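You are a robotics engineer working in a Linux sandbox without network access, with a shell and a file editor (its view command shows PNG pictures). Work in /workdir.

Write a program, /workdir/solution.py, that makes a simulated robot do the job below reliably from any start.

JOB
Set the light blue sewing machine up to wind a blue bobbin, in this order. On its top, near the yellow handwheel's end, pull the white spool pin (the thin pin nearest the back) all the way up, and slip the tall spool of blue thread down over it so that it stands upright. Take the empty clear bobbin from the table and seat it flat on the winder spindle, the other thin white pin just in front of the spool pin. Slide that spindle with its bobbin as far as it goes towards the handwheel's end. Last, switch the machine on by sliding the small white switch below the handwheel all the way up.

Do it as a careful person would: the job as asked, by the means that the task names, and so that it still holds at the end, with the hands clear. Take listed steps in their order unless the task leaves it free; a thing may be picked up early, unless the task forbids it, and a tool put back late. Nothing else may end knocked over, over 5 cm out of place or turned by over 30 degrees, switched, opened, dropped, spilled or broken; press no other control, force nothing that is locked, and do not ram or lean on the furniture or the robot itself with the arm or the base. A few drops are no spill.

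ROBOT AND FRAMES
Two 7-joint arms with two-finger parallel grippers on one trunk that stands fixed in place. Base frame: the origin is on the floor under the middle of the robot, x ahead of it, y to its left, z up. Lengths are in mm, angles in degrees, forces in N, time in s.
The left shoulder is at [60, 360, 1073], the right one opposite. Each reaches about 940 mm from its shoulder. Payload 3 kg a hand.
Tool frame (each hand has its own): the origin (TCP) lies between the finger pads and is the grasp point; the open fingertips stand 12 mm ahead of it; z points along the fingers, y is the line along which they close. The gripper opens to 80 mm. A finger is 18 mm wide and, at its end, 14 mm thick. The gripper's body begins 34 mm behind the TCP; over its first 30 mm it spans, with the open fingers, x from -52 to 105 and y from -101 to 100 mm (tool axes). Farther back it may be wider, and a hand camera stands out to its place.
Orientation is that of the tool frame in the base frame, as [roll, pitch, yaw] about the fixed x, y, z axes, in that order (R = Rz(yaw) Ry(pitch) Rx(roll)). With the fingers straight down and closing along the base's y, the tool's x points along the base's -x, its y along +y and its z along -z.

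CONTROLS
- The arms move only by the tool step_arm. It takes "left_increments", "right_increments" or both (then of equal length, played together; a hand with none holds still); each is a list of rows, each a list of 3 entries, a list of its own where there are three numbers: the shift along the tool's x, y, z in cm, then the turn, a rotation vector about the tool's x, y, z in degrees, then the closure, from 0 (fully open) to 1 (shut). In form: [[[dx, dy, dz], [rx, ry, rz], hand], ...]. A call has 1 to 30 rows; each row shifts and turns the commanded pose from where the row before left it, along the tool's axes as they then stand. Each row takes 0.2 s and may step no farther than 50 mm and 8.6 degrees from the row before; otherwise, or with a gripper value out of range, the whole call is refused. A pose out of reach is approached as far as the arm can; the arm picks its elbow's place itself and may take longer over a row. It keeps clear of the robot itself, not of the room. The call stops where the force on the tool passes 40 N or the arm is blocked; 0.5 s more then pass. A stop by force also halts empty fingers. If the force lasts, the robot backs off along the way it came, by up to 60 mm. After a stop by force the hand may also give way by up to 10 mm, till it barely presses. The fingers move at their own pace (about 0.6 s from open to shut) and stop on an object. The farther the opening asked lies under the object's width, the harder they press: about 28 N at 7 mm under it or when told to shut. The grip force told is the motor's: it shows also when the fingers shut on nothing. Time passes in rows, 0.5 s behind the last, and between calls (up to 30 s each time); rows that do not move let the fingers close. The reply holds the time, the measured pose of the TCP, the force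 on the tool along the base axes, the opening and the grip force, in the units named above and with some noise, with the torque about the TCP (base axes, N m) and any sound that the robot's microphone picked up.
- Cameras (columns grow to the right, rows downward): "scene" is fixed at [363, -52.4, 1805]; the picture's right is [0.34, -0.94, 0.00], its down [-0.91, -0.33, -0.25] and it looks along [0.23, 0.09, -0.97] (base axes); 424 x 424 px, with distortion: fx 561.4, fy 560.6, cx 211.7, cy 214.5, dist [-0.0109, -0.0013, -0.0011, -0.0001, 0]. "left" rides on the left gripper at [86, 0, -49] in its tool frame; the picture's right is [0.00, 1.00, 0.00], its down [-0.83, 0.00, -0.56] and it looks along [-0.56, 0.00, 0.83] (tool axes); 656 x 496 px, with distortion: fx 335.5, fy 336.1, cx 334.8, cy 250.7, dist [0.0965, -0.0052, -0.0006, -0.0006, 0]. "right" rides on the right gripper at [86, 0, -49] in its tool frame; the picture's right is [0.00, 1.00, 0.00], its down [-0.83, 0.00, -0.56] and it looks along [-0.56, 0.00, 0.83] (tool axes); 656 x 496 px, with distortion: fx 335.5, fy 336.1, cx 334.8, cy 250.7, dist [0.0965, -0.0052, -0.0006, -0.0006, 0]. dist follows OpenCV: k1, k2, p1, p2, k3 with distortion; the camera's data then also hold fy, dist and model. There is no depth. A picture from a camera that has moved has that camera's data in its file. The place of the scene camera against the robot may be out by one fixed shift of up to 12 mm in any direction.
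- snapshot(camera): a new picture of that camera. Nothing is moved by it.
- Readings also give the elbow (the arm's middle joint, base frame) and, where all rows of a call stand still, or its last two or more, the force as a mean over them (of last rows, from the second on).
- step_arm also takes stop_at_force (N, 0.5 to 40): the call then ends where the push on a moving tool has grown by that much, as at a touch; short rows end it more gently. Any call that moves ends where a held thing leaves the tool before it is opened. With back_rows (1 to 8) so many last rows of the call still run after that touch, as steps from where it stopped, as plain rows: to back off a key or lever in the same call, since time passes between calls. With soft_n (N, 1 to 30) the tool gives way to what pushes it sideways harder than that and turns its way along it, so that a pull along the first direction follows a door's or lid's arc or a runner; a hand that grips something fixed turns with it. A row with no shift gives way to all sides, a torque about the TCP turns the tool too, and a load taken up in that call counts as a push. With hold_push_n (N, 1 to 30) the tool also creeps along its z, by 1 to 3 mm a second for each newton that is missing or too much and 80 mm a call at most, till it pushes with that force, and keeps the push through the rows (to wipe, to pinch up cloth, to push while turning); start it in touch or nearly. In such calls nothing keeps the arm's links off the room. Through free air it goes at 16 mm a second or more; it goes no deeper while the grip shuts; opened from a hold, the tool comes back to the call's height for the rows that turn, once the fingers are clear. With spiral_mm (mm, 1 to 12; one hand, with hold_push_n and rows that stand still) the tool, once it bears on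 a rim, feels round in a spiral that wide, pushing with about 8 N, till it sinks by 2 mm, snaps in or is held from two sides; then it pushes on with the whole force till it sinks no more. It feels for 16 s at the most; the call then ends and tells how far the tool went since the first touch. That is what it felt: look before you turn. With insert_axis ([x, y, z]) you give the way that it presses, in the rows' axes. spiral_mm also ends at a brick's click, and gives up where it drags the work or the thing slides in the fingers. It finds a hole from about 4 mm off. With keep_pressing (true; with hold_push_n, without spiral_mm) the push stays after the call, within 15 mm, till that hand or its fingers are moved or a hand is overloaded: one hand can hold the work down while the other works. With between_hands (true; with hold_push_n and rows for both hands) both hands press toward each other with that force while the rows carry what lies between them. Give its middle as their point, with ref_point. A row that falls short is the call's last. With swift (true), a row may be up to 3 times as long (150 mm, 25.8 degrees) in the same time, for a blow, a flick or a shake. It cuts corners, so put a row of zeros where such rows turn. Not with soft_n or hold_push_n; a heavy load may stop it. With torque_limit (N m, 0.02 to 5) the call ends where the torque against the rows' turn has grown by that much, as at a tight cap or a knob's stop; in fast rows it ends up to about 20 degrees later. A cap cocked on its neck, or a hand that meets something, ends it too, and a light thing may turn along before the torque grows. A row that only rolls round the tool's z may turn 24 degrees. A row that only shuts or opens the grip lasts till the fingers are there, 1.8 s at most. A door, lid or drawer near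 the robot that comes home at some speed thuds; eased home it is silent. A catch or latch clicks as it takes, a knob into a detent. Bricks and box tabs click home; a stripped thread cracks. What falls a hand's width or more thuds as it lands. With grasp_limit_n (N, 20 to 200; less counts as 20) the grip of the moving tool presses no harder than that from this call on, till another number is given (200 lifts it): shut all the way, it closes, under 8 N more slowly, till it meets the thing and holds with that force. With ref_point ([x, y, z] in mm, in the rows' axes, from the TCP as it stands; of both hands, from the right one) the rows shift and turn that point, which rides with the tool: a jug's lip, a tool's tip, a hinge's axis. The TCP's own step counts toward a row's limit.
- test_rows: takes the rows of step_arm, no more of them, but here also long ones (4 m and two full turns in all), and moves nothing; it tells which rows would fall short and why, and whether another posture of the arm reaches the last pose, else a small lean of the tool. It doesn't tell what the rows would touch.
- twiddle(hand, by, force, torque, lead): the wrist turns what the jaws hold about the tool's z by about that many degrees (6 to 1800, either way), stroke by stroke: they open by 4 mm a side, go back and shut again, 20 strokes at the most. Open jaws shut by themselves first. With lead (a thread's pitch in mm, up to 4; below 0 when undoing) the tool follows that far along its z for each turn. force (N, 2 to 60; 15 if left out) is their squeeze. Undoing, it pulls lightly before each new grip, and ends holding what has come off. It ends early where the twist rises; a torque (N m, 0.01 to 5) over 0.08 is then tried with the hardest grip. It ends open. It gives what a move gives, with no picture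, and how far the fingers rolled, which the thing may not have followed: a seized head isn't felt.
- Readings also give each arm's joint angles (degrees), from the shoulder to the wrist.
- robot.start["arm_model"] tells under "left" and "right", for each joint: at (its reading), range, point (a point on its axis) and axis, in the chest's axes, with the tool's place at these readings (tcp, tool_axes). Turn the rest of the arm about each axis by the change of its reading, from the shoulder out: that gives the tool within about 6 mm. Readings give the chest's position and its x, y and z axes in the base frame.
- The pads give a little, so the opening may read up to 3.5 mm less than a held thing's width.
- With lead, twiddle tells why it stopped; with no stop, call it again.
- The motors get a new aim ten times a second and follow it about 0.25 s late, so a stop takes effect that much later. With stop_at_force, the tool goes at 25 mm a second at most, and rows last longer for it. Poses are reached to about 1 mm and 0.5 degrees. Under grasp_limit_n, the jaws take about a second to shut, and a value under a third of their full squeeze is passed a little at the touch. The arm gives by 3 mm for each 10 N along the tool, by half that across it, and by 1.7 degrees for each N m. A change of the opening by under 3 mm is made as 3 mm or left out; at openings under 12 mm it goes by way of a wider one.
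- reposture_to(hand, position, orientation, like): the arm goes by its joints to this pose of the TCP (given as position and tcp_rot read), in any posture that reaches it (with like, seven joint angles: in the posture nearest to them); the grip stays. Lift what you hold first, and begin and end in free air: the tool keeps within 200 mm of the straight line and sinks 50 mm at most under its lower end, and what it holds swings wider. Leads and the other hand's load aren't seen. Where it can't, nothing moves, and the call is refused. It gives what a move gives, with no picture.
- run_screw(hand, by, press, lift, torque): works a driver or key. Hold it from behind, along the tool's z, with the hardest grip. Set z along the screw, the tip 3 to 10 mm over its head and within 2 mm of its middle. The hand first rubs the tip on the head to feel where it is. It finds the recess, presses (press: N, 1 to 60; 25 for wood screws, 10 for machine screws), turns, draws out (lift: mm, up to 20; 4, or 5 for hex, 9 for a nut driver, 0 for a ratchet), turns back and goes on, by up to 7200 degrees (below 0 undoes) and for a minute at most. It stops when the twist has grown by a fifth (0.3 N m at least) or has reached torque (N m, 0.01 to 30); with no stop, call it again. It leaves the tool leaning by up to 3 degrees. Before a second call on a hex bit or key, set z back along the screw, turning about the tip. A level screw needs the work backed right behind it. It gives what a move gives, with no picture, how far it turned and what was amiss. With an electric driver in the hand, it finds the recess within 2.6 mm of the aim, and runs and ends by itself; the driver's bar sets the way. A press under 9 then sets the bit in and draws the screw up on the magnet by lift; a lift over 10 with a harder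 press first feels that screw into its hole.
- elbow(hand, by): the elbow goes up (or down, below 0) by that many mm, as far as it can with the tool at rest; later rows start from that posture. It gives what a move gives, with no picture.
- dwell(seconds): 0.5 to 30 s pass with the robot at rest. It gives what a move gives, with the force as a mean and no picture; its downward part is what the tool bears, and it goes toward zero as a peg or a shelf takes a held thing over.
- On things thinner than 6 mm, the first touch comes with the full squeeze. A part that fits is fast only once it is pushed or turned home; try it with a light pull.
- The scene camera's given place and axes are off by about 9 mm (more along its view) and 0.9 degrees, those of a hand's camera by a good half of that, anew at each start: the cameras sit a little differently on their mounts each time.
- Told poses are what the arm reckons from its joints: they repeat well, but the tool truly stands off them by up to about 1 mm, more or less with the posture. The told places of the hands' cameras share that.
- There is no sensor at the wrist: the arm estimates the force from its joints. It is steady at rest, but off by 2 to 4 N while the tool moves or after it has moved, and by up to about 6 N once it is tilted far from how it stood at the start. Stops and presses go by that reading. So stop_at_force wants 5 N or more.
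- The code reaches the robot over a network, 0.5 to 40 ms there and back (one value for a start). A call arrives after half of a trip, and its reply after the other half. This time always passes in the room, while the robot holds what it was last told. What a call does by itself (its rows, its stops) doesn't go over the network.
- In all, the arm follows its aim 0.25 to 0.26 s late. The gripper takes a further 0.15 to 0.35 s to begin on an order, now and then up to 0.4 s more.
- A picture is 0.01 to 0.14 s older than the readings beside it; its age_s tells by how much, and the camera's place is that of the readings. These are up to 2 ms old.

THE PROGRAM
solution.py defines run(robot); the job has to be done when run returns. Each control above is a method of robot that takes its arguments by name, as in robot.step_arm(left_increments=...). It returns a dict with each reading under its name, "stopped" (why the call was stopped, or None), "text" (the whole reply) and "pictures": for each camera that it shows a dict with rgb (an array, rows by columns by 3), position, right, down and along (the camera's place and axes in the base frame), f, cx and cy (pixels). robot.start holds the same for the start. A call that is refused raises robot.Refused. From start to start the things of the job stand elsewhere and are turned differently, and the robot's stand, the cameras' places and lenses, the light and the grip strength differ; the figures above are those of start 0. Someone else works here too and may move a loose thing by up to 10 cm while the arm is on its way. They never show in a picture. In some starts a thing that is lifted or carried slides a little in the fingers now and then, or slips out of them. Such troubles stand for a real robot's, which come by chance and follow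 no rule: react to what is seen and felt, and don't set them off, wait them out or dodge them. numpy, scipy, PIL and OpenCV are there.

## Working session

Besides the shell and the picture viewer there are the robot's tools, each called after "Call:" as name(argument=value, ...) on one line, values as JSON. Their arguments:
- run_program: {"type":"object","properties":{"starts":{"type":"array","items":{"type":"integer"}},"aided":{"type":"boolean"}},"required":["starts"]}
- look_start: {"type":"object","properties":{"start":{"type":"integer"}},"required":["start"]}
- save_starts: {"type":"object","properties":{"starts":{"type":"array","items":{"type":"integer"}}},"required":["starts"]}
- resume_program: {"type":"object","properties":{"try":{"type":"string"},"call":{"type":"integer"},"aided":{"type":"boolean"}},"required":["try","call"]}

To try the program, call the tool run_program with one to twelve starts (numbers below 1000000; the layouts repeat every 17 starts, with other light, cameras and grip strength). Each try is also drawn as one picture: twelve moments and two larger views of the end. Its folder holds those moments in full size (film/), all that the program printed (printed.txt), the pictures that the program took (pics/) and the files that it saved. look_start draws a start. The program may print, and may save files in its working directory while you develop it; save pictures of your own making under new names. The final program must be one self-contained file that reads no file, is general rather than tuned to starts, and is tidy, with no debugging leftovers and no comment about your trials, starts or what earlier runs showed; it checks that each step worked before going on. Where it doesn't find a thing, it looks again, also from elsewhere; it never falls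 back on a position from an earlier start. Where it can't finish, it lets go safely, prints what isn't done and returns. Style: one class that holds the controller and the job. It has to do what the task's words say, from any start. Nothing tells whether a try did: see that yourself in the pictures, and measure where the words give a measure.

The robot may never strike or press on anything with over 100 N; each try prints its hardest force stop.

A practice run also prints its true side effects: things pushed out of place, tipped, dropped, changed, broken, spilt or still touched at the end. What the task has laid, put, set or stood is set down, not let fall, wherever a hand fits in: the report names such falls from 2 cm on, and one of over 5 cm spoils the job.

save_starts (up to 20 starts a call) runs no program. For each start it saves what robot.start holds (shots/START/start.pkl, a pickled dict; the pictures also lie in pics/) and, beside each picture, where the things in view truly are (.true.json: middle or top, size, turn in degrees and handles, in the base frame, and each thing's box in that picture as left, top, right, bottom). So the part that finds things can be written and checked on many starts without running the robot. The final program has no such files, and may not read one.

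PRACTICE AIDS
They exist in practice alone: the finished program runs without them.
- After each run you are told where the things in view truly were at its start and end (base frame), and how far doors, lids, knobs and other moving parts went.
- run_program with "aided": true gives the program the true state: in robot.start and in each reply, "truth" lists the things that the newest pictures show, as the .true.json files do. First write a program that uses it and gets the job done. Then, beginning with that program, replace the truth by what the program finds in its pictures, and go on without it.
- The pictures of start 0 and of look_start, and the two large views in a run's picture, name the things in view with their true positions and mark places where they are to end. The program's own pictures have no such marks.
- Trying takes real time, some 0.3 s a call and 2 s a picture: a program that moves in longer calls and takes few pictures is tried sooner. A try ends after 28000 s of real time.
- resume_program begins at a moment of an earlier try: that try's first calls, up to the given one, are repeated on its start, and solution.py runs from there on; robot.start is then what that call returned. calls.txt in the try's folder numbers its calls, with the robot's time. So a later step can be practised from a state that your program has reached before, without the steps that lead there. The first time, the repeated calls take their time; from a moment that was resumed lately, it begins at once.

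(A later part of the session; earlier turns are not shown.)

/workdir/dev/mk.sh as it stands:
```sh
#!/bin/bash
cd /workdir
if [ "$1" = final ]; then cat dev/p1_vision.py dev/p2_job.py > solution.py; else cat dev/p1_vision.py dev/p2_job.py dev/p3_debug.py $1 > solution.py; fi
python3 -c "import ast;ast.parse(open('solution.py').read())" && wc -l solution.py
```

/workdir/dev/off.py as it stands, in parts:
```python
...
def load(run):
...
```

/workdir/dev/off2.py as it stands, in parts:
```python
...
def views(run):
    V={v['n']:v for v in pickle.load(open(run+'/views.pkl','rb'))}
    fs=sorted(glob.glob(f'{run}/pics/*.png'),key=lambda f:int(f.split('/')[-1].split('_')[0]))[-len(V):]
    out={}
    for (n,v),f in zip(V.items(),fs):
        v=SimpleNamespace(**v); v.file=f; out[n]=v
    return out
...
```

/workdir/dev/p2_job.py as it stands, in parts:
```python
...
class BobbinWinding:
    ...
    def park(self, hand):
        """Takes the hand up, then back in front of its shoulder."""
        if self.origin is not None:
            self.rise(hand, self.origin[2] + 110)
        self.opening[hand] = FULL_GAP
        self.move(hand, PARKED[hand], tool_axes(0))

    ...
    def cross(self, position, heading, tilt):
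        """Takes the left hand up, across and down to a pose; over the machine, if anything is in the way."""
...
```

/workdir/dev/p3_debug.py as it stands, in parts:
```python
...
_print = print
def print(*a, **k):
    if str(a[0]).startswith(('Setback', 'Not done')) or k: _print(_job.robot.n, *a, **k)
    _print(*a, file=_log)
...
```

```bash
cd /workdir; sed -n 420,912p dev/p2_job.py
```

```text
        if min(room) < min(20, room[0], room[-1]) - 1:
            path[:, 2] = max(high, position[2])
        self.rise("left", path[0, 2])
        for k in (4, 8) if np.ptp(angles[:, 0]) > 120 else (8,):
            self.head_for("left", path[k], tool_axes(*angles[k]))
        if np.linalg.norm(self.pose("left")[0] - above) > 3:
            self.move("left", above, tool_axes(heading, tilt))
        if above[2] > position[2] and self.feel("left", position, 10, 5, tool_axes(heading, tilt)):
            raise RuntimeError("the left hand met something on its way down")

    def scan(self, middle, heading, wanted=None):
        """Looks at the table round middle, notes what is there, and returns the sightings of the wanted kind."""
        self.opening["left"] = FULL_GAP
        for height in (190, 310):
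            position = middle + height * (UP - level(heading) / 4)
            if self.hindrance(position, tool_axes(heading), FULL_GAP) == 0:
                self.cross(position, heading, 0)
                return self.read_table(self.look("left"), middle, wanted)
        return []

    def read_table(self, view, middle, wanted):
        things, found = [], []
        for kind in (SPOOL, BOBBIN, WOUND_BOBBIN):
            may_lie = kind is wanted and kind.name in self.last_held
            seen = [sighting for guess in postures(kind, middle)[:None if may_lie else 1]
                    for sighting in seek(view, guess)]
            for sighting in sorted(seen, key=lambda item: -item.score):
                if sighting.score > 0.4 and self.in_sight(sighting.centre, view.eye, things):
                    if kind is wanted and shows_side(view, sighting) and kind.is_wanted(view, sighting):
                        found.append(sighting)
                    if sighting.score > kind.clear_score:
                        things.append(sighting)
        self.others += things
        self.note_clutter(view, middle, things)
        return found

    def note_clutter(self, view, middle, things):
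        """Marks the spots round middle where the view shows anything but bare table and the known things."""
        def in_view(spots):
            return (abs(spots - middle).max(1) < 241) & uncovered(view, project(view, spots), view.covers, 16)

        spots = square(middle, 240, 6)
        spots = spots[in_view(spots)]
        spots = spots[~is_bare(view, project(view, spots))]
        spots = spots[self.in_sight(spots, view.eye, things, 7)]
        old = np.c_[self.clutter.data, np.full(self.clutter.n, middle[2])]
        self.clutter = cKDTree(np.vstack([old[~in_view(old)], spots])[:, :2])

    def sightings(self, kind):
        """Searches ever more of the table; yields clear sightings of the kind at once, doubtful ones last."""
        if not self.clutter.n:
            self.scan(self.on_table(-150, 230), 0)
        usual = self.on_table(20, 290)
        last = np.append(self.last_held.get(kind.name, usual)[:2], usual[2])
        spots = [self.on_table(x, y) for x, y in product((-300, -140, 20, 180), (40, 220, 400, 580))]
        spots = sorted(spots + [last], key=lambda spot: np.linalg.norm(spot - last))
        self.others = []
        for heading in (0, -150):
            doubtful = []
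            for middle in [usual] + spots:
                for rank, sighting in enumerate(self.scan(middle, heading, kind)):
                    if rank < 2 and sighting.score > kind.clear_score:
                        yield sighting
                    else:
                        doubtful.append(sighting)
            yield from sorted(doubtful, key=lambda item: -item.score)[:5]

    # ---- picking up and putting down

    def is_hidden(self, sighting, position, axes):
        """Whether anything stands between a thing and the camera of the left hand in this pose."""
        points = sighting.centre + np.outer([-0.4, 0.4], sighting.kind.height * sighting.top)
        return not self.in_sight(points, position + axes @ CAMERA, self.others, 3).all()

    def look_closely(self, sighting):
        """A thing that may have tumbled as it is seen from near by, or None; a spool's top is its label."""
        def place(height, heading, tilt):
            return sighting.centre + height * UP - tilt * level(heading)

        def cost(pose, end):
            height, heading, tilt = pose
            position, axes = place(*pose), tool_axes(heading, tilt)
            return (self.hindrance(position, axes, FULL_GAP) + 100 * self.is_hidden(sighting, position, axes)
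                    + 30 * level(heading) @ end + (height + tilt) / 10)

        kind, poses = sighting.kind, list(product((90, 130), range(-170, 71, 15), (0, 15, 30)))
        spot = np.append(sighting.centre[:2], self.on_table(0, 0)[2])
        axis = sighting.top if is_lying(sighting) else level(0)
        for end in sorted((axis, -axis), key=lambda end: end @ (spot - SHOULDERS["left"])):
            pose = min(poses, key=lambda pose: cost(pose, end))
            if cost(pose, end) == np.inf:
                break
            with suppress(RuntimeError):
                self.cross(place(*pose), *pose[1:])
                view = self.look("left")
                near = max((locate(view, guess) for guess in postures(kind, spot)), key=lambda item: item.score)
                if near.score > kind.sure_score and kind.is_wanted(view, near):
                    return near._replace(top=label_end(view, near)) if kind is SPOOL else near
        return None

    def choose_grip(self, sighting, good_grips, bonus):
        """The grip with most room round the hand, with a bonus for the good ones; None if there is none."""
        straight = bearing(sighting.centre - SHOULDERS["left"])

        def cost(grip):
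            position, axes = grip_pose(sighting, grip)
            return (self.hindrance(position, axes, grip.width + GRIP_PLAY) + bonus * (grip not in good_grips)
                    + 100 * sum(abs(grip.heading - failed.heading) < 25 for failed in self.failed_grips)
                    + 15 * self.is_hidden(sighting, position + 35 * UP, axes) + abs(grip.heading - straight) / 20
                    + 3 * grip.back + abs(grip.tilt) / 3 + abs(grip.width - 2 * sighting.kind.radius) / 2)

        grip = min(good_grips + any_grips(sighting), key=cost)
        return grip if cost(grip) < np.inf else None

    def grasp(self, sighting, grip):
        """Comes down on a thing, watching that it is there, and lifts it; tells whether it was there."""
        kind = sighting.kind
        self.opening["left"] = grip.width + GRIP_PLAY
        self.cross(grip_pose(sighting, grip)[0] + 80 * UP, grip.heading, grip.tilt)
        for least_score, height in ((kind.sure_score, 35), (0.35, 8)):
            if not is_lying(sighting):
                view = self.look("left")
                sighting = locate(view, sighting)
                if sighting.score < least_score or (height > 10 and not kind.is_wanted(view, sighting)):
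                    return False
            position, axes = grip_pose(sighting, grip)
            if self.feel("left", position + height * UP, 8, 4, axes):
                break
        else:
            if kind is SPOOL or is_lying(sighting):
                self.feel("left", position, 8, 2, axes)
            else:
                on_cloth = self.clutter.query(position[:2])[0] < 25
                self.feel("left", position - 5 * UP, 6, 1, axes)
                self.shift("left", (2.0 if on_cloth else 0.8) * UP)
        if self.pose("left")[0][2] > position[2] + 5:
            self.failed_grips.append(grip)
            raise RuntimeError(f"the hand met something on its way to the {kind.name}")
        self.open_to("left", 0.0)
        least = min(2 * kind.radius, kind.height) if is_lying(sighting) else 2 * kind.radius
        if not least - 4 < self.gap("left") < grip.width + 2:
            raise RuntimeError(f"the fingers didn't close on the {kind.name}")
        self.failed_grips.clear()
        position, axes = self.pose("left")
        centre = (sighting.centre - position) @ axes * [1, 0, 1]
        self.load = SimpleNamespace(kind=kind, grip=grip, top=sighting.top @ axes, centre=centre, taken_at=centre)
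        self.shift("left", 30 * UP)
        return True

    def put_down(self, tilt):
        """Sets the held thing down where the table has most room, with the hand at this tilt."""
        load, kind = self.load, self.load.kind
        opening, upright = load.grip.width + GRIP_PLAY, tool_axes(0, tilt)[2] @ load.top
        depth = (kind.height / 2 * abs(upright) + kind.radius * np.sqrt(abs(1 - upright ** 2))
                 - tool_axes(0, tilt)[2] @ load.centre)

        def cost(place):
            spot, heading = place
            axes = tool_axes(heading, tilt)
            total = (self.hindrance(spot + depth * UP, axes, opening) + np.linalg.norm(spot - start) / 30
                     + max(0, 50 - self.room(spot, self.others)) + 2 * max(0, 35 - self.clutter.query(spot[:2])[0]))
            rest = Sighting(kind, spot + kind.radius * UP, axes @ load.top)
            if is_lying(rest) and total < np.inf:
                total += min(self.hindrance(*grip_pose(rest, grip), 2 * kind.radius + GRIP_PLAY)
                             for grip in righting_grips(rest))
            return total

        start = self.pose("left")[0]
        spot, heading = min(product(square(self.on_table(-10, 320), 100, 20), range(-160, 61, 20)), key=cost)
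        self.shift("left", 50 * UP, 25)
        self.cross(spot + (depth + 75) * UP, heading, tilt)
        self.feel("left", spot + (depth + 6) * UP, 8, 5)
        self.feel("left", spot + (depth - 6) * UP, 6, 1.5)
        self.let_go()

    def let_go(self):
        self.load = None
        self.open_to("left", self.gap("left") + 10)
        self.shift("left", 55 * UP, 8)

    def fetch(self, kind):
        """Finds the thing and lifts it, held so that the hand can bring it upright over its post.

        One that has tumbled, stands in a tight place or is barely held is first set down anew.
        """
        over_post = self.on_machine(kind.tip) + (kind.grip_height + 20) * UP
        least = self.least_tilt("left", over_post, self.yaw + kind.heading)
        mounting = [Grip(heading, least + more, 0, 2 * kind.radius)
                    for heading, more in product(range(-170, 71, 5), (0, 5, 10))]
        for bonus in (40, 100, 200, 400, 800, 800, 800):
            for sighting in self.sightings(kind):
                self.others = [other for other in self.others if np.linalg.norm(other.centre - sighting.centre) > 15]
                sighting = self.look_closely(sighting) if kind.name in self.last_held else sighting
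                if sighting:
                    good_grips = mounting if sighting.top[2] > 0.5 else righting_grips(sighting)
                    grip = self.choose_grip(sighting, good_grips, bonus)
                    if grip and self.grasp(sighting, grip):
                        break
            else:
                raise LookupError(f"the {kind.name} wasn't found within reach")
            if grip not in good_grips:
                self.put_down(grip.tilt)
            elif good_grips is not mounting:
                self.put_down(TILT_BACK + TILT_AHEAD - grip.tilt)
            elif self.measure_load(self.look("left")) > kind.height / 2:
                self.feel("left", self.aims["left"] - 35 * UP, 6, 1.5)
                self.let_go()
            else:
                return
        raise RuntimeError(f"the {kind.name} can't be taken upright")

    # ---- bringing a thing onto its post

    def load_foot(self):
        """The middle of the held thing's lower end, in the tool frame."""
        return self.load.centre - self.load.top * self.load.kind.height / 2

    def load_place(self):
        position, axes = self.pose("left")
        return position + axes @ self.load_foot()

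    def measure_load(self, view):
        """Corrects how the held thing lies in the hand; tells how far it has slid down there."""
        (position, axes), load, covers = self.pose("left"), self.load, view.covers
        held = Sighting(load.kind, position + axes @ load.taken_at, axes @ load.top)
        parts, ways = seen_parts(view, held), np.array([np.cross(axes[:, 1], UP), axes[:, 1], -UP])

        def model(values):
            return placed(parts, values @ ways)

        view.covers = covers if load.kind is SPOOL else []
        shifts = box([0], [-0.5, 0, 0.5], np.arange(-1, 0.7 * load.kind.height, 0.5))
        guess = max(shifts, key=lambda shift: score(view, model(shift)))
        values, value = fit(view, model, guess, [0.5, 1, 1], (3, 2, 1.5))
        if value < 0.3:
            raise RuntimeError(f"the {load.kind.name} isn't seen in the hand")
        view.covers = covers + [cover_of(view, np.vstack([part.points for part in model(values)]))]
        load.centre = load.taken_at + values @ ways @ axes
        return values[2]

    def upright_pose(self, foot):
        """The pose of the hand that holds its load upright with the lower end at foot."""
        axes = tool_axes(self.yaw + self.load.kind.heading, self.load.grip.tilt)
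        axes = turn(np.degrees(np.cross(axes @ self.load.top, UP))) @ axes
        return foot - axes @ self.load_foot(), axes

    def lower(self, foot, force, stride):
        position, axes = self.upright_pose(foot)
        self.feel("left", position, force, stride, axes)

    def line_up(self):
        """Brings the load's hole over the tip of its post, both seen in the same pictures."""
        kind = self.load.kind
        position, _ = self.upright_pose(self.on_machine(kind.tip) + 35 * UP)
        self.cross(position, self.yaw + kind.heading, self.load.grip.tilt)
        for _ in range(5):
            view = self.look("left")
            self.measure_load(view)
            if not self.measure_machine(view):
                raise RuntimeError("the machine's top isn't seen where it was")
            aim = self.on_machine(kind.tip) + 5 * UP
            miss = self.load_place() - aim
            if np.linalg.norm(miss[:2]) < 1.5 and miss[2] < 1.5:
                break
            self.lower(aim, 8, 4)

    def enter_spindle(self):
        """Taps the bobbin on the spindle's tip, each time where the hole is likeliest, till it goes on."""
        tip = self.on_machine(BOBBIN.tip)
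        offsets = box(np.linspace(-2, 2, 41), np.linspace(-1.2, 1.2, 25), [0])
        chances = np.exp(-0.5 * np.sum((offsets[:, :2] / [0.6, 0.35]) ** 2, 1))
        spots = tip + offsets @ turn((self.yaw + BOBBIN.heading) * UP).T
        for _ in range(8):
            spot = spots[np.argmax(chances)]
            self.move("left", *self.upright_pose(spot + 2.5 * UP))
            self.lower(spot - 4 * UP, 8, 0.8)
            foot = self.load_place()
            if foot[2] < tip[2] - 2.5:
                return
            self.load.centre = self.load.centre - max(0, foot[2] - tip[2]) * UP @ self.pose("left")[1]
            chances *= 1 - 0.85 * np.exp(-(np.linalg.norm((spots - foot)[:, :2], axis=1) / 0.5) ** 4)
        raise RuntimeError("the bobbin doesn't go onto the spindle")

    def seat_load(self, over, heights, force, stride):
        """Lowers the load along the upright through a point, and lets go once it is on its seat."""
        kind = self.load.kind
        seat, play = self.on_machine(kind.seat)[2], 1 + kind.height / 11
        for height in heights:
            self.lower(np.append(over[:2], seat + height), force, stride)
            if self.load_place()[2] > seat + max(height, 0) + play:
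                self.measure_load(self.look("left"))
                break
        if self.load_place()[2] > seat + play:
            raise RuntimeError(f"the {kind.name} doesn't go down onto its seat")
        self.let_go()

    def check_pin(self):
        """Sees whether the spool is on its pin, and how far that is up."""
        self.hover("left", [0, 0, 110], -20)
        view, seat = self.look("left"), self.on_machine(SPOOL_HEIGHT / 2 * UP)
        spool = locate(view, Sighting(SPOOL, seat))
        self.spool_on = spool.score > 0.45 and np.linalg.norm(spool.centre - seat) < 3.5
        self.measure_machine(view)
        if self.spool_on:
            seated = Sighting(SPOOL, self.on_machine(SPOOL_HEIGHT / 2 * UP))
            self.lift = PIN_TRAVEL if shows_pin_tip(view, seated) else 0.0
        else:
            self.lift, _ = self.read_travel(view, pin_parts, PIN_TRAVEL)

    def check_spindle(self):
        """Sees whether the bobbin is on the spindle."""
        self.hover("left", SPINDLE + [0, 15, 75], -10)
        view = self.look("left")
        _, value = self.read_travel(view, lambda raised: loaded_spindle_parts(self.slide, raised), SPINDLE_TOP - 5)
        self.bobbin_on = value > 0.45

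    # ---- the steps of the job

    def read_lift(self):
        self.hover("right", [10, 10, 80], 0)
        self.lift, _ = self.read_travel(self.view_of_machine("right"), pin_parts, PIN_TRAVEL)

    def raise_pin(self):
        if self.origin is None:
            self.find_machine()
        self.read_lift()
        self.opening["right"] = 20.0
        axes = tool_axes(self.yaw - 15)
        self.move("right", self.on_machine([0, 0, 75]), axes)
        if self.feel("right", self.on_machine((self.lift + 32) * UP), 8, 5, axes):
            raise RuntimeError("something is in the way over the spool pin")
        self.view_of_machine("right")
        self.feel("right", self.on_machine((self.lift + 14.5) * UP), 8, 3, axes)
        self.open_to("right", 0.0)
        if not 2.5 < self.gap("right") < 6.5:
            raise RuntimeError("the fingers didn't close on the spool pin")
        top = self.pose("right")[0] + (PIN_TRAVEL - self.lift) * UP
        if self.lift < PIN_TRAVEL - 4:
            self.feel("right", top - 3 * UP, 12, 3)
        self.feel("right", top + 3 * UP, 6, 0.5)
        self.open_to("right", 20.0)
        self.shift("right", 25 * UP)
        self.lift = PIN_TRAVEL
        self.read_lift()
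        if self.lift < PIN_TRAVEL - 1:
            raise RuntimeError("the spool pin isn't all the way up")
        self.park("right")

    def mount_spool(self):
        if SPOOL.name in self.last_held:
            self.check_pin()
        if not self.spool_on:
            if self.lift < PIN_TRAVEL - 1:
                self.park("left")
                self.raise_pin()
            self.fetch(SPOOL)
            self.line_up()
            self.seat_load(self.origin, (46, 38, 26, 14, 3, -2), 6, 1.5)
            self.check_pin()
        if not self.spool_on:
            raise RuntimeError("the spool doesn't stand on the pin")
        if self.lift < PIN_TRAVEL - 2:
            heading = self.yaw + SPOOL.heading
            grip = Grip(heading, self.least_tilt("left", self.on_machine(60 * UP), heading), 0, 2 * SPOOL_RADIUS)
            self.grasp(Sighting(SPOOL, self.on_machine(SPOOL_HEIGHT / 2 * UP)), grip)
            raise RuntimeError("the spool pushed the pin down")

    def mount_bobbin(self):
        if BOBBIN.name in self.last_held:
            self.check_spindle()
        if not self.bobbin_on:
            self.fetch(BOBBIN)
            self.line_up()
            self.enter_spindle()
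            self.seat_load(self.load_place(), (7, -2), 8, 1)
            self.check_spindle()
        if not self.bobbin_on:
            raise RuntimeError("the bobbin isn't on the spindle")
        self.park("left")

    def slide_winder(self):
        self.hover("right", SPINDLE + [10, 10, 80], 0)
        self.view_of_machine("right")
        self.opening["right"] = 9.0
        axes = tool_axes(self.yaw - 49)
        self.move("right", self.on_machine(SPINDLE + 75 * UP), axes)
        self.settle("right", self.on_machine(SPINDLE + [-self.slide, 0, 50]), axes)
        self.view_of_machine("right")
        touch = self.on_machine(SPINDLE + [-self.slide, 0, SPINDLE_SEAT + BOBBIN_HEIGHT + FINGER_TIP])
        self.feel("right", touch + 6 * UP, 8, 3, axes)
        self.feel("right", touch - 4 * UP, 6, 1)
        if abs(self.pose("right")[0][2] - touch[2]) > 2.5:
            raise RuntimeError("the fingers don't find the bobbin on its seat")
        self.shift("right", 0.9 * UP)
        self.open_to("right", 0.0)
        if not 2.5 < self.gap("right") < 6.5:
            raise RuntimeError("the fingers didn't close on the spindle")
        self.feel("right", self.pose("right")[0] - turn(self.yaw * UP) @ [WINDER_TRAVEL + 3, 0, 0], 7, 0.5)
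        self.open_to("right", 14.0)
        self.shift("right", 45 * UP, 8)
        self.hover("right", SPINDLE + [0, 20, 75], 0)
        travel, _ = self.read_travel(self.view_of_machine("right"), loaded_spindle_parts, WINDER_TRAVEL)
        if travel < WINDER_TRAVEL - 0.6:
            raise RuntimeError("the spindle isn't all the way over")

    def read_switch(self):
        view = self.look("right")
        axes = turn(self.yaw * UP)

        def model(values):
            return placed(switch_parts(values[3]), values[:3], axes)

        tries = [(*best_shift(view, model([*self.origin, travel]), self.on_machine(SWITCH), 6, axes[:, 0]), travel)
                 for travel in np.linspace(0, SWITCH_TRAVEL, 11)]
        _, shift, travel = max(tries, key=lambda item: item[0])
        values, value = fit(view, model, [*(self.origin + shift), travel], [0.5, 2, 2, 1])
        if value < 0.5:
            raise RuntimeError("the switch isn't seen")
        self.origin = values[:3]
        return values[3]

    def switch_on(self):
        """Pushes the knob up with the edge of one fingertip, which keeps the hand beside the handwheel."""
        axes = tool_axes(self.yaw, 55)
        self.opening["right"] = 40.0
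        edge = axes @ [-FINGER_HALF_WIDTH, -self.opening["right"] / 2 - 5, FINGER_TIP]
        under = SWITCH + [-2.3, 0, -11]
        self.rise("right", self.origin[2] + 75)
        self.move("right", self.on_machine([-170, 80, 80]), tool_axes(self.yaw, 30))
        self.move("right", self.on_machine([-125, 82, -120]), axes)
        self.read_switch()
        self.settle("right", self.on_machine(under - [15, 0, 0]) - edge, axes)
        self.read_switch()
        self.feel("right", self.on_machine(under) - edge, 6, 2, axes)
        self.feel("right", self.aims["right"] + (SWITCH_TRAVEL + 10) * UP, 8, 1)
        self.shift("right", -2 * UP)
        self.move("right", self.on_machine([-125, 82, -120]), axes, 10)
        travel = self.read_switch()
        self.move("right", self.on_machine([-170, 80, 80]), tool_axes(self.yaw, 30))
        if travel < SWITCH_TRAVEL - 0.7:
            raise RuntimeError("the switch isn't all the way up")
        self.park("right")

    # ---- the whole job

    def start_up(self):
        for hand in SHOULDERS:
            self.calibrate(hand)

    def withdraw(self):
        """Puts down what is carried, and takes both hands clear of the work."""
        if self.load:
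            self.put_down(self.load.grip.tilt)
        for hand in SHOULDERS:
            if self.opening[hand] == 0:
                self.open_to(hand, self.gap(hand) + 8)
            position, axes = self.pose(hand)
            if hand == "right" and self.origin is not None and position[2] < self.origin[2]:
                self.shift(hand, -70 * axes[:, 2])
            if np.linalg.norm(position - PARKED[hand]) > 20:
                self.park(hand)

    def attempt(self, step):
        """Tries a step till it works, each time from a clear start; tells whether it did."""
        tries = vain_searches = 0
        while tries < MOST_TRIES and vain_searches < MOST_SEARCHES:
            try:
                if tries:
                    self.withdraw()
                step()
                return True
            except (RuntimeError, LookupError, ValueError, cv2.error, self.robot.Refused) as reason:
                print("Setback:", reason)
                tries, vain_searches = tries + 1, vain_searches + isinstance(reason, LookupError)
        return False

    def run(self):
        steps = [(self.start_up, "the cameras aren't checked"),
                 (self.raise_pin, "the spool pin isn't up"),
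                 (self.mount_spool, "the spool isn't on its pin"),
                 (self.mount_bobbin, "the bobbin isn't on the spindle"),
                 (self.slide_winder, "the spindle isn't slid over"),
                 (self.switch_on, "the machine isn't switched on")]
        for index, (step, _) in enumerate(steps):
            if not self.attempt(step):
                self.attempt(self.withdraw)
                print("Not done:", "; ".join(missing for _, missing in steps[index:]))
                return
        print("The machine is set up to wind the bobbin.")


def run(robot):
    BobbinWinding(robot).run()
```

```bash
cd /workdir; cat dev/p3_debug.py; cat dev/x4.py; cat dev/ev.sh dev/sum.sh; ls runs | tail -20; ls runs/022_start11; tail -60 runs/022_start11/calls.txt | cut -c1-250
```

```text
# ================= debug wrappers (not in the final program)
import pickle, sys, time, traceback
np.set_printoptions(precision=2, suppress=True, linewidth=220)
_job = None
_log = open('debug.txt', 'w', buffering=1)
_print = print
def print(*a, **k):
    if str(a[0]).startswith(('Setback', 'Not done')) or k: _print(_job.robot.n, *a, **k)
    _print(*a, file=_log)
def _short(a):
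    if isinstance(a, Sighting): return '%s(%.0f,%.0f,%.0f%s %.2f)' % (a.kind.name[0], *a.centre, ' L%.0f' % bearing(a.top) if is_lying(a) else '', a.score)
    if isinstance(a, Grip): return 'Grip(h%.0f t%.0f b%.0f w%.0f)' % a
    if isinstance(a, SimpleNamespace): return getattr(a, 'name', 'view%s' % getattr(a, 'n', ''))
    if isinstance(a, np.ndarray) and a.shape == (3, 3): return 'h%.0f/t%.1f' % (bearing(-a[:, 0]), np.degrees(np.arccos(-a[2, 2])))
    if isinstance(a, list) and a and isinstance(a[0], Grip): return '[grips]'
    if isinstance(a, list): return '[' + ' '.join(map(_short, a)) + ']'
    if isinstance(a, tuple): return '(' + ' '.join(map(_short, a)) + ')'
    if isinstance(a, (float, np.floating)): return '%.2f' % a
    if callable(a): return ''
    return str(a)
def _wrap(name, arm=False):
    f = getattr(BobbinWinding, name)
    def g(self, *a, **k):
        t = time.process_time()
        try: r = f(self, *a, **k)
        except RuntimeError as e:
            print('  !', name, ' '.join(map(_short, a)), e); raise
        extra = ''
        if arm:
            h = a[0]; s = self.state
            extra = '| at %s F %s gap %s %s' % (s[h + '_position'], s[h + '_contact_force'], s[h + '_finger_gap'], (s['stopped'] or '')[:17])
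        if name == 'read_table': extra = 'others %s clutter %d' % (_short(self.others), self.clutter.n)
        if name == 'check_pin': extra = 'on %s lift %.1f' % (self.spool_on, self.lift)
        if name == 'check_spindle': extra = 'on %s' % self.bobbin_on
        if name == 'measure_load': extra = 'centre %s top %s' % (self.load.centre, self.load.top)
        t = time.process_time() - t
        print('%3d %6.1f' % (self.robot.n, self.state['clock']), name, ' '.join(map(_short, a)), '->', _short(r), extra, 'cpu %.1f' % t if t > 1 else '')
        return r
    setattr(BobbinWinding, name, g)
for _n in ('feel', 'open_to'): _wrap(_n, True)
_lower = BobbinWinding.lower
def lower(self, foot, *a):
    r = _lower(self, foot, *a)
    post = self.on_machine(SPINDLE if self.load.kind is BOBBIN else np.zeros(3))
    print('      foot', self.load.kind.name, (self.load_place() - post) @ turn(self.load.kind.heading * UP))
    return r
BobbinWinding.lower = lower
for _n in dir(BobbinWinding):
    if _n.split('_')[0] in ('read', 'choose', 'search', 'find', 'check', 'grasp', 'put', 'cross') and _n != 'check_load' or _n in ('measure_load', 'look_closely'): _wrap(_n)
_fit = fit
def fit(view, model, guess, spread, *a):
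    values, value = _fit(view, model, guess, spread, *a)
    names = []; fr = sys._getframe(1)
    while fr: names.append(fr.f_code.co_name); fr = fr.f_back
    if not {'note_camera_error', 'seek', 'search_view'} & set(names):
        print('      fit', names[0], 'pic', view.n, values, '%.2f' % value)
        L = outlines(view, model(values))
        if L: view.marks.append(np.vstack([l.pixels for l in L]))
    return values, value
_make = make_view
_views = []
def make_view(picture):
    v = _make(picture); v.n = _job.robot.n; v.marks = []
    for old in _views[:-4]: old.fields = {}; old.rgb = None
    _views.append(v); v.state = {k: x for k, x in _job.state.items() if k not in ('pictures', 'text', 'arm_model')}
    v.origin = _job.origin; v.yaw = _job.yaw
    return v
class _Counted:
    def __init__(s, r): s.r = r; s.n = 0; s.start = r.start; s.Refused = r.Refused
    def __getattr__(s, name):
        def call(**k):
            s.n += 1; rep = getattr(s.r, name)(**k)
            if rep.get('heard') or (rep.get('stopped') and 'as much as was asked' not in rep['stopped']): print('%3d' % s.n, name, 'EVENT', rep.get('heard'), rep.get('stopped'))
            return rep
        return call
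def run(robot):
    global _job
    _job = BobbinWinding(_Counted(robot))
    try:
        globals().get('_main', BobbinWinding.run)(_job)
    except Exception:
        traceback.print_exc(file=sys.stdout); traceback.print_exc(file=_log)
    print('camera errors', {h: (np.median(e, 0), np.std(e, 0)) for h, e in _job.camera_errors.items() if e})
    for v in _views: v.fields = {}; v.rgb = None
    pickle.dump([vars(v) for v in _views], open('views.pkl', 'wb'))

_dropped = set()
_line_up = BobbinWinding.line_up
def line_up(self):
    kind = self.load.kind
    if kind.name not in _dropped and kind.name[0] in _WHICH:
        _dropped.add(kind.name)
        rng = np.random.default_rng(int(abs(sum(self.robot.start['left_position']) * 10)) + len(_dropped) + _SEED)
        goal, _ = self.upright_pose(self.on_machine(kind.tip) + 35 * UP)
        start = self.pose('left')[0]; top = np.append(start[:2], goal[2]); t = rng.uniform(0.4, 1.5)
        if t < 1:
            self.head_for('left', start + t * (top - start)); way = 50 * UP
        else:
            self.head_for('left', top); self.head_for('left', top + (t - 1) * (goal - top)); way = 50 * (goal - top) / np.linalg.norm(goal - top)
        P, R = self.pose('left'); lean = rng.uniform(10, 35) if kind is BOBBIN else rng.uniform(8, 25)
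        self.head_for('left', P, turn(lean * level(rng.uniform(0, 360))) @ R)
        print('EVENT test thud', t, self.pose('left')[0])
        self.opening['left'] = self.load.grip.width + 5
        self.shift('left', way, 12)
        self.open_to('left', 0.0)
    return _line_up(self)
BobbinWinding.line_up = line_up
BobbinWinding.slide_winder = BobbinWinding.switch_on = lambda self: None
_WHICH, _SEED = 'b', 20
BobbinWinding.mount_bobbin = lambda self: None
#!/bin/bash
# ev.sh run from to
grep -E "Setback|Not done|EVENT|Traceback|Error|choose_grip|look_closely|grasp |put_down|  ! " /workdir/runs/$1/debug.txt | sed -E 's/ +/ /g; s/^ ?([0-9]+) [0-9.]+ /\1 /; s/choose_grip/G/; s/look_closely/LC/; s/\[grips\] //; s/Grip//; s/cpu [0-9.]+//; s/stopped in row .*//; s/step_arm EVENT/E/; s/the blue spool/sp/' | grep -v "grasp .*True" | cut -c1-100 | sed -n ${2:-1},${3:-30}p | tr '\n' '|'; echo
#!/bin/bash
# one-line-per-event summary of the runs with this number
for r in /workdir/runs/$1_*; do echo "== $(basename $r)"; grep -E "Setback|Not done|EVENT.* (stopped|thud)|Traceback|Error|choose_grip|look_closely|grasp .*False|put_down|read_switch  |set up" $r/debug.txt | sed -E 's/ +/ /g; s/^ ?([0-9]+) [0-9.]+ /\1 /; s/read_switch/sw/; s/choose_grip//; s/\[grips\] //; s/Grip//; s/ -> None//; s/cpu [0-9.]+//; s/stopped in row .*//;' | grep -v "sw -> 0\|sw -> -0" | cut -c1-110 | tr '\n' '|' ; echo; done
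019_start12
019_start15
019_start16
019_start5
019_start8
020_start11
021_start10
021_start11
021_start16
021_start2
021_start3
021_start4
021_start7
021_start9
022_start0
022_start10
022_start11
022_start16
022_start6
022_start7
calls.txt
debug.txt
film
film.png
pics
printed.txt
solution.py
views.pkl
83 118.5 s step_arm
84 119.5 s dwell
85 119.5 s snapshot
86 132.1 s step_arm
87 133.0 s step_arm
88 135.5 s step_arm
89 136.5 s dwell
90 136.5 s snapshot
91 139.5 s step_arm
92 142.5 s step_arm
93 144.0 s step_arm
94 145.0 s dwell
95 145.0 s snapshot
96 157.0 s step_arm
97 160.0 s step_arm
98 161.7 s step_arm
99 164.2 s step_arm
100 165.2 s dwell
101 165.2 s snapshot
102 167.1 s step_arm
103 170.1 s step_arm
104 171.1 s dwell
105 171.1 s snapshot
106 184.0 s step_arm
107 184.9 s step_arm
108 187.4 s step_arm
109 188.4 s dwell
110 188.4 s snapshot
111 190.5 s step_arm
112 193.4 s step_arm
113 194.4 s dwell
114 194.4 s snapshot
115 206.3 s step_arm
116 207.3 s dwell
117 207.3 s snapshot
118 220.4 s step_arm
119 221.1 s step_arm
120 222.1 s dwell
121 222.1 s snapshot
122 235.4 s step_arm
123 236.4 s step_arm
124 237.2 s step_arm
125 237.9 s step_arm
126 238.6 s step_arm
127 239.3 s step_arm
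128 240.0 s step_arm
129 240.7 s step_arm
130 241.5 s step_arm
131 242.2 s step_arm
132 242.9 s step_arm
133 243.6 s step_arm
134 244.3 s step_arm
135 245.1 s step_arm
136 245.8 s step_arm
137 246.5 s step_arm
138 247.2 s step_arm
139 247.9 s step_arm
140 248.7 s step_arm
141 249.4 s step_arm
142 250.1 s step_arm
```

```bash
cd /workdir; cat runs/022_start11/printed.txt | cut -c1-200 | head -40; tail -32 runs/022_start11/debug.txt | cut -c1-260; python3 - <<'E'
import pickle, numpy as np
V=pickle.load(open('runs/022_start11/views.pkl','rb'))
for v in V[-6:]:
    s=v['state']; print(v['n'], s['left_position'], s['left_tcp_rot'], s['left_joint angles'], s['left_elbow'], s['right_position'], s['right_elbow'])
E
```

```text
66 Setback: the blue spool slipped out
124 Setback: the left arm can't reach its aim
125 Setback: the left arm can't reach its aim
126 Setback: the left arm can't reach its aim
127 Setback: the left arm can't reach its aim
128 Setback: the left arm can't reach its aim
129 Setback: the left arm can't reach its aim
130 Setback: the left arm can't reach its aim
131 Setback: the left arm can't reach its aim
132 Setback: the left arm can't reach its aim
133 Setback: the left arm can't reach its aim
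134 Setback: the left arm can't reach its aim
135 Setback: the left arm can't reach its aim
136 Setback: the left arm can't reach its aim
137 Setback: the left arm can't reach its aim
138 Setback: the left arm can't reach its aim
139 Setback: the left arm can't reach its aim
140 Setback: the left arm can't reach its aim
141 Setback: the left arm can't reach its aim
142 Setback: the left arm can't reach its aim
142 Not done: the spool isn't on its pin; the bobbin isn't on the spindle; the spindle isn't slid over; the machine isn't switched on
      fit locate pic 110 [779.62  23.06 762.47   0.37] 0.21
      fit locate pic 110 [778.28  37.15 762.57  -3.62] 0.08
110  188.4 look_closely b(785,30,762 L113 0.73) -> b(787,28,762 L112 0.89)  
110  188.4 choose_grip b(787,28,762 L112 0.89) [grips] 40 -> None  
112  193.4 cross [670.25 283.09 939.6 ] 0 0 -> None  
114  194.4 read_table view114 [717.75 283.09 749.6 ] blue spool -> [] others [b(750,126,772 0.74) b(625,190,772 0.59) e(811,206,755 0.65) w(820,141,755 0.73) w(815,81,755 0.71) b(750,126,772 0.69) e(810,206,755 0.65) w(815,81,755 0.66) w(820,141,755 0.62) b(75
115  206.3 cross [510.25 282.01 939.6 ] 0 0 -> None  
117  207.3 read_table view117 [557.75 282.01 749.6 ] blue spool -> [] others [b(750,126,772 0.74) b(625,190,772 0.59) e(811,206,755 0.65) w(820,141,755 0.73) w(815,81,755 0.71) b(750,126,772 0.69) e(810,206,755 0.65) w(815,81,755 0.66) w(820,141,755 0.62) b(75
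119  221.1 cross [830.24 284.18 939.6 ] 0 0 -> None  
121  222.1 read_table view121 [877.74 284.18 749.6 ] blue spool -> [] others [b(750,126,772 0.74) b(625,190,772 0.59) e(811,206,755 0.65) w(820,141,755 0.73) w(815,81,755 0.71) b(750,126,772 0.69) e(810,206,755 0.65) w(815,81,755 0.66) w(820,141,755 0.62) b(75
  ! cross [512.69 -77.98 939.6 ] 0 0 the left arm can't reach its aim
Setback: the left arm can't reach its aim
Setback: the left arm can't reach its aim
Setback: the left arm can't reach its aim
Setback: the left arm can't reach its aim
Setback: the left arm can't reach its aim
Setback: the left arm can't reach its aim
Setback: the left arm can't reach its aim
Setback: the left arm can't reach its aim
Setback: the left arm can't reach its aim
Setback: the left arm can't reach its aim
Setback: the left arm can't reach its aim
Setback: the left arm can't reach its aim
Setback: the left arm can't reach its aim
Setback: the left arm can't reach its aim
Setback: the left arm can't reach its aim
Setback: the left arm can't reach its aim
Setback: the left arm can't reach its aim
Setback: the left arm can't reach its aim
Setback: the left arm can't reach its aim
Not done: the spool isn't on its pin; the bobbin isn't on the spindle; the spindle isn't slid over; the machine isn't switched on
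camera errors {'left': (array([ 2.01,  5.36, -3.8 , -0.11, -0.09,  0.26]), array([0.21, 0.27, 0.16, 0.04, 0.06, 0.13])), 'right': (array([-2.75, -0.16,  2.46,  0.2 , -0.09, -0.1 ]), array([0.2 , 0.38, 0.1 , 0.04, 0.03, 0.12]))}
101 [774.6, 57.1, 852.8] [-179.8, 30.0, 115.0] [-4.7, 53.8, 31.8, 86.6, -2.9, 25.4, -51.5] [359.2, 341.0, 1202.9] [440.4, -360.0, 1192.9] [-41.1, -365.8, 1383.2]
105 [511.6, 100.6, 939.3] [179.7, 0.2, -180.0] [14.0, 6.4, 15.9, 132.2, -3.1, 41.6, 32.2] [165.0, 310.0, 1378.0] [440.4, -360.0, 1192.9] [-41.1, -365.8, 1383.2]
110 [773.1, 57.5, 853.3] [-180.0, 30.1, 115.0] [-4.2, 53.2, 31.0, 87.3, -1.4, 24.8, -52.3] [358.0, 338.9, 1206.0] [440.4, -360.0, 1192.9] [-41.1, -365.8, 1383.2]
114 [671.1, 283.3, 940.7] [-179.9, 0.1, 179.8] [-0.1, 20.3, 7.7, 111.6, -3.4, 48.3, 9.2] [246.0, 348.9, 1341.0] [440.4, -360.0, 1192.9] [-41.1, -365.8, 1383.2]
117 [510.8, 281.1, 941.0] [179.9, -0.3, -179.7] [0.6, -3.4, 9.4, 144.1, 0.7, 39.6, 9.7] [122.2, 346.0, 1392.9] [440.4, -360.1, 1192.9] [-41.1, -365.8, 1383.2]
121 [830.8, 284.7, 939.2] [-179.9, 0.1, 179.8] [2.2, 51.4, 5.8, 59.7, -4.7, 69.0, 7.3] [358.1, 339.8, 1205.9] [440.4, -360.1, 1193.0] [-41.1, -365.8, 1383.2]
```

View /workdir/runs/022_start11/film.png

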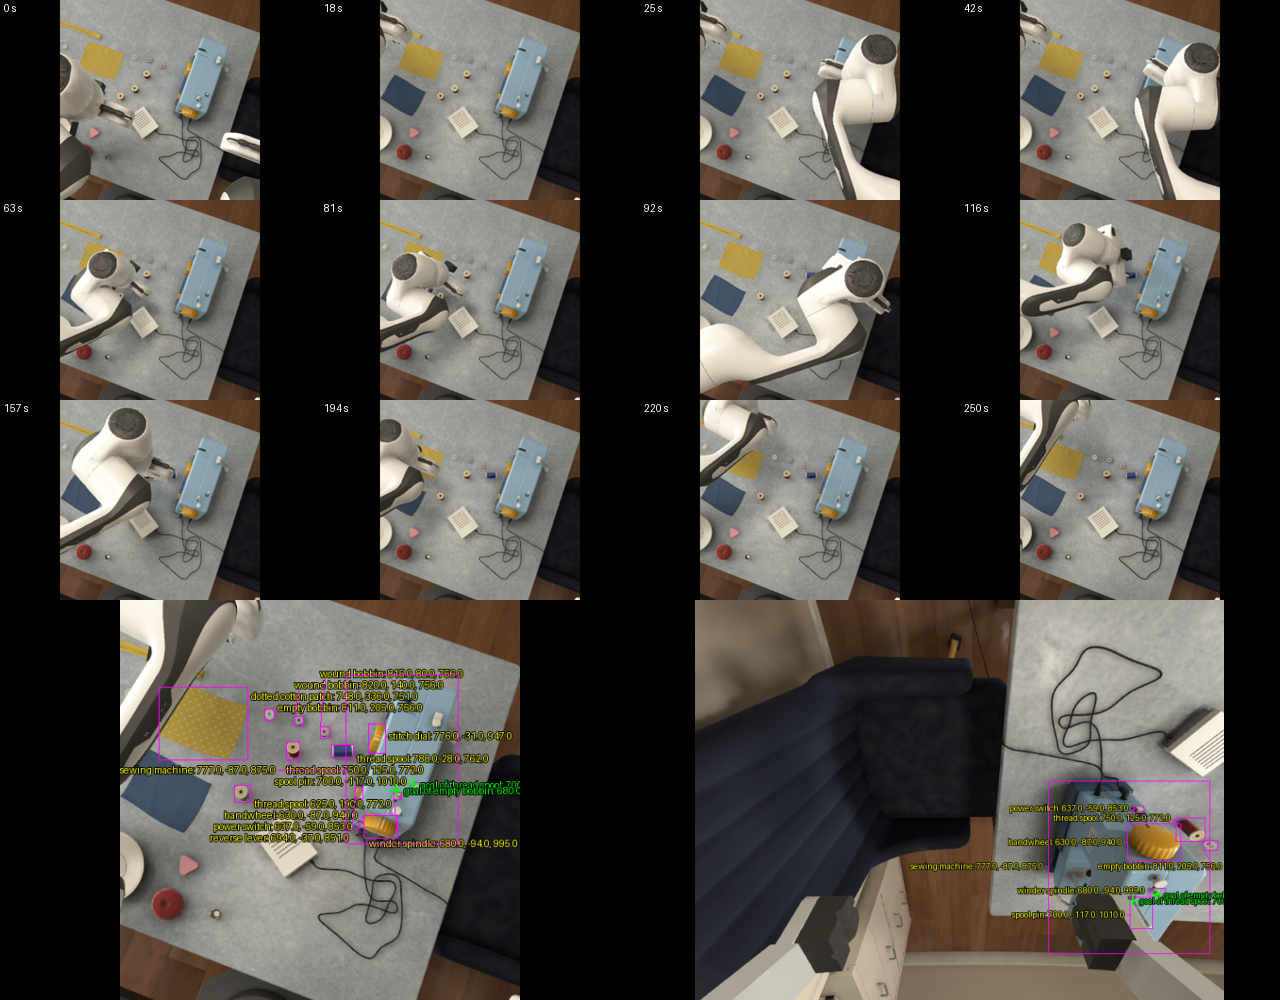

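```bash
cd /workdir; cat > dev/x5.py <<'E'

def _main(job):
    import json
    R = job.robot.r
    class P:
        Refused = R.Refused
        n = 0
        def __getattr__(s, name):
            def call(**k):
                rep = getattr(R, name)(**k)
                rows = k.get('left_increments')
                _print(name, len(rows) if rows else '', rows[0] if rows else '', '\n   ', rep['text'][:900].replace('\n', ' | '))
                return rep
            return call
    job.robot = P()
    job.origin = np.array([697.7, -117., 985.6])
    _print(R.start['text'][:900])
    try:
        job.cross(np.array([512.69, -77.98, 939.6]), 0, 0)
    except Exception as e:
        _print(e)
    try:
        job.park('left')
    except Exception as e:
        _print(e)
E
dev/mk.sh dev/x5.py
```

```text
1410 solution.py
```

Call:
resume_program(try="022_start11", call=121)

```text
start 11: the program ran to its end; ended at 235 s after 5 calls; force stops 0; side effects: spool blue tipped; spool blue was dropped, not set down; power switch was not taken as far as it goes; picture: runs/023_start11/film.png
truly, at the start (base frame, mm): spool pin middle [700.0, -117.0, 978.0], slid to -0.0 (shut 0.0, open 32.0); thread spool middle [675.0, 148.0, 772.0], turned 102.0 degrees; spool pin seat top [700.0, -117.0, 986.0], turned 180.0 degrees; empty bobbin middle [811.0, 205.0, 756.0], turned -19.0 degrees; winder spindle seat top [680.0, -94.0, 990.0], turned 180.0 degrees; power switch middle [637.0, -59.0, 853.0], slid to -0.0 (shut 0.0, open 10.0); winder spindle middle [680.0, -94.0, 995.0], turned to -0.0 degrees (shut 0.0, open 360.0); handwheel middle [630.0, -87.0, 940.0], turned to -0.0 degrees (shut 0.0, open 360.0); stitch dial middle [776.0, -31.0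, 947.0], turned to 40.0 degrees (shut 0.0, open 280.0); sewing machine middle [777.0, -87.0, 875.0], turned 180.0 degrees; reverse lever middle [694.0, -37.0, 851.0], slid to -0.0 (shut 0.0, open 12.0); tension dial middle [833.0, -46.0, 954.0], turned to 80.0 degrees (shut 0.0, open 160.0)
truly, at the end (base frame, mm): spool pin middle [700.0, -117.0, 1010.0], slid to 32.0 (shut 0.0, open 32.0); thread spool middle [788.0, 28.0, 762.0], turned 23.0 degrees; spool pin seat top [700.0, -117.0, 986.0], turned 180.0 degrees; empty bobbin middle [811.0, 205.0, 756.0], turned -19.0 degrees; winder spindle seat top [680.0, -94.0, 990.0], turned 180.0 degrees; power switch middle [637.0, -59.0, 853.0], slid to -0.0 (shut 0.0, open 10.0); winder spindle middle [680.0, -94.0, 995.0], turned to 0.0 degrees (shut 0.0, open 360.0); handwheel middle [630.0, -87.0, 940.0], turned to 0.0 degrees (shut 0.0, open 360.0); thread spool middle [625.0, 190.0, 772.0], turned 180.0 degrees; stitch dial middle [776.0, -31.0, 947.0], turned to 40.0 degrees (shut 0.0, open 280.0); dotted cotton patch middle [748.0, 336.0, 751.0], its own corners [[811.0, 424.0, 751.0], [683.0, 418.0, 751.0], [688.0, 251.0, 751.0], [815.0, 257.0, 752.0]], 100% lying open; denim patch middle [577.0, 346.0, 751.0], its own corners [[649.0, 418.0, 751.0], [532.0, 432.0, 753.0], [508.0, 277.0, 751.0], [625.0, 262.0, 751.0]], 100% lying open
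truly, parts that move: spool pin slides from 0 (shut) to 32 (open) mm: -0 at the start, -0 to 32 on the way, 32 at the end; power switch slides from 0 (shut) to 10 (open) mm: -0 at the start, -0 to -0 on the way, -0 at the end; winder spindle turns from 0 (shut) to 360 (open) degrees: -0 at the start, -0 to -0 on the way, 0 at the end; handwheel turns from 0 (shut) to 360 (open) degrees: -0 at the start, -0 to -0 on the way, 0 at the end; stitch dial turns from 0 (shut) to 280 (open) degrees: 40 at the start, 40 to 40 on the way, 40 at the end; reverse lever slides from 0 (shut) to 12 (open) mm: -0 at the start, -0 to -0 on the way, -0 at the end; tension dial turns from 0 (shut) to 160 (open) degrees: 80 at the start, 80 to 80 on the way, 80 at the end; presser foot lever turns from 0 (shut) to 55 (open) degrees: -0 at the start, -0 to -0 on the way, -0 at the end
_joint angles: [29.4, 23.2, 16.0, 108.1, -7.7, 49.8, 49.2] | left_elbow: [220.9, 242.9, 1332.0] | right_position: [440.4, -360.1, 1193.2] | right_tcp_rot: [-179.9, 0.4, -179.7] | right_contact_force: [-2.0, -0.5, 0.3] | right_wrist_torque: [0.06, -0.01, 0.08] | right_finger_gap: 79.9 | right_grasp_force: 0.0 | right_joint angles: [2.1, -32.7, -1.6, 132.5, -1.0, 79.9, 0.6] | right_elbow: [-40.9, -366.0, 1383.1] | left joints allow a turn about the tool's z of: [280.0, -80.0] | chest position: [-0.0, -0.1, 1073.2] | chest axes: [[1.0, 0.0, 0.0001], [0.0, 1.0, 0.0], [-0.0001, 0.0, 1.0]]
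step_arm 7 [[0.0077392728520389005, -0.011608809083822327, -2.2170989576892963], [0.0, 0.0, 0.0], 0.0] 
    clock: 231.7 | left_position: [511.9, -79.2, 1095.5] | left_tcp_rot: [-179.7, -0.2, -179.9] | left_contact_force: [-1.0, 0.5, -1.2] | left_wrist_torque: [0.07, -0.31, -0.3] | left_finger_gap: 79.9 | left_grasp_force: 0.1 | left_joint angles: [28.5, 14.0, 17.4, 97.3, -4.0, 69.3, 46.9] | left_elbow: [182.0, 265.9, 1361.0] | right_position: [440.7, -360.2, 1193.1] | right_tcp_rot: [-179.9, 0.4, -179.7] | right_contact_force: [-1.7, -0.4, 0.1] | right_wrist_torque: [0.02, 0.04, 0.08] | right_finger_gap: 79.9 | right_grasp_force: 0.0 | right_joint angles: [2.1, -32.7, -1.6, 132.5, -1.0, 79.9, 0.6] | right_elbow: [-40.9, -366.0, 1383.1] | left joints allow a turn about the tool's z of: [260.0, -70.0] | chest position: [0.2, -0.2, 1073.2] | chest axes: [[1.0, 0.0, -0.0001], [0.0, 1.0, 0.0001], [0.0001, -0.0001, 1.0]]
step_arm 13 [[-1.2192351292037396, 3.065174220502305, -0.6703182407166557], [-0.02309031939640789, -0.015364437957497683, 0.007732559136466922], 0.0] 
    clock: 234.9 | left_position: [671.7, 320.9, 1179.4] | left_tcp_rot: [-180.0, 0.0, 179.8] | left_contact_force: [-0.7, 0.3, -0.2] | left_wrist_torque: [-0.11, -0.26, -0.17] | left_finger_gap: 79.9 | left_grasp_force: 0.1 | left_joint angles: [4.1, 9.3, -0.4, 90.6, 0.0, 80.1, 3.5] | left_elbow: [191.9, 351.0, 1370.8] | right_position: [440.7, -359.9, 1193.1] | right_tcp_rot: [-179.9, 0.4, -179.7] | right_contact_force: [0.3, 0.4, 0.5] | right_wrist_torque: [-0.01, 0.24, 0.13] | right_finger_gap: 79.9 | right_grasp_force: 0.1 | right_joint angles: [2.1, -32.7, -1.6, 132.5, -1.0, 79.9, 0.6] | right_elbow: [-40.9, -366.0, 1383.1] | left joints allow a turn about the tool's z of: [210.0, -110.0] | chest position: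 [0.2, 0.1, 1073.2] | chest axes: [[1.0, 0.0001, -0.0001], [-0.0001, 1.0, -0.0002], [0.0001, 0.0002, 1.0]]
```

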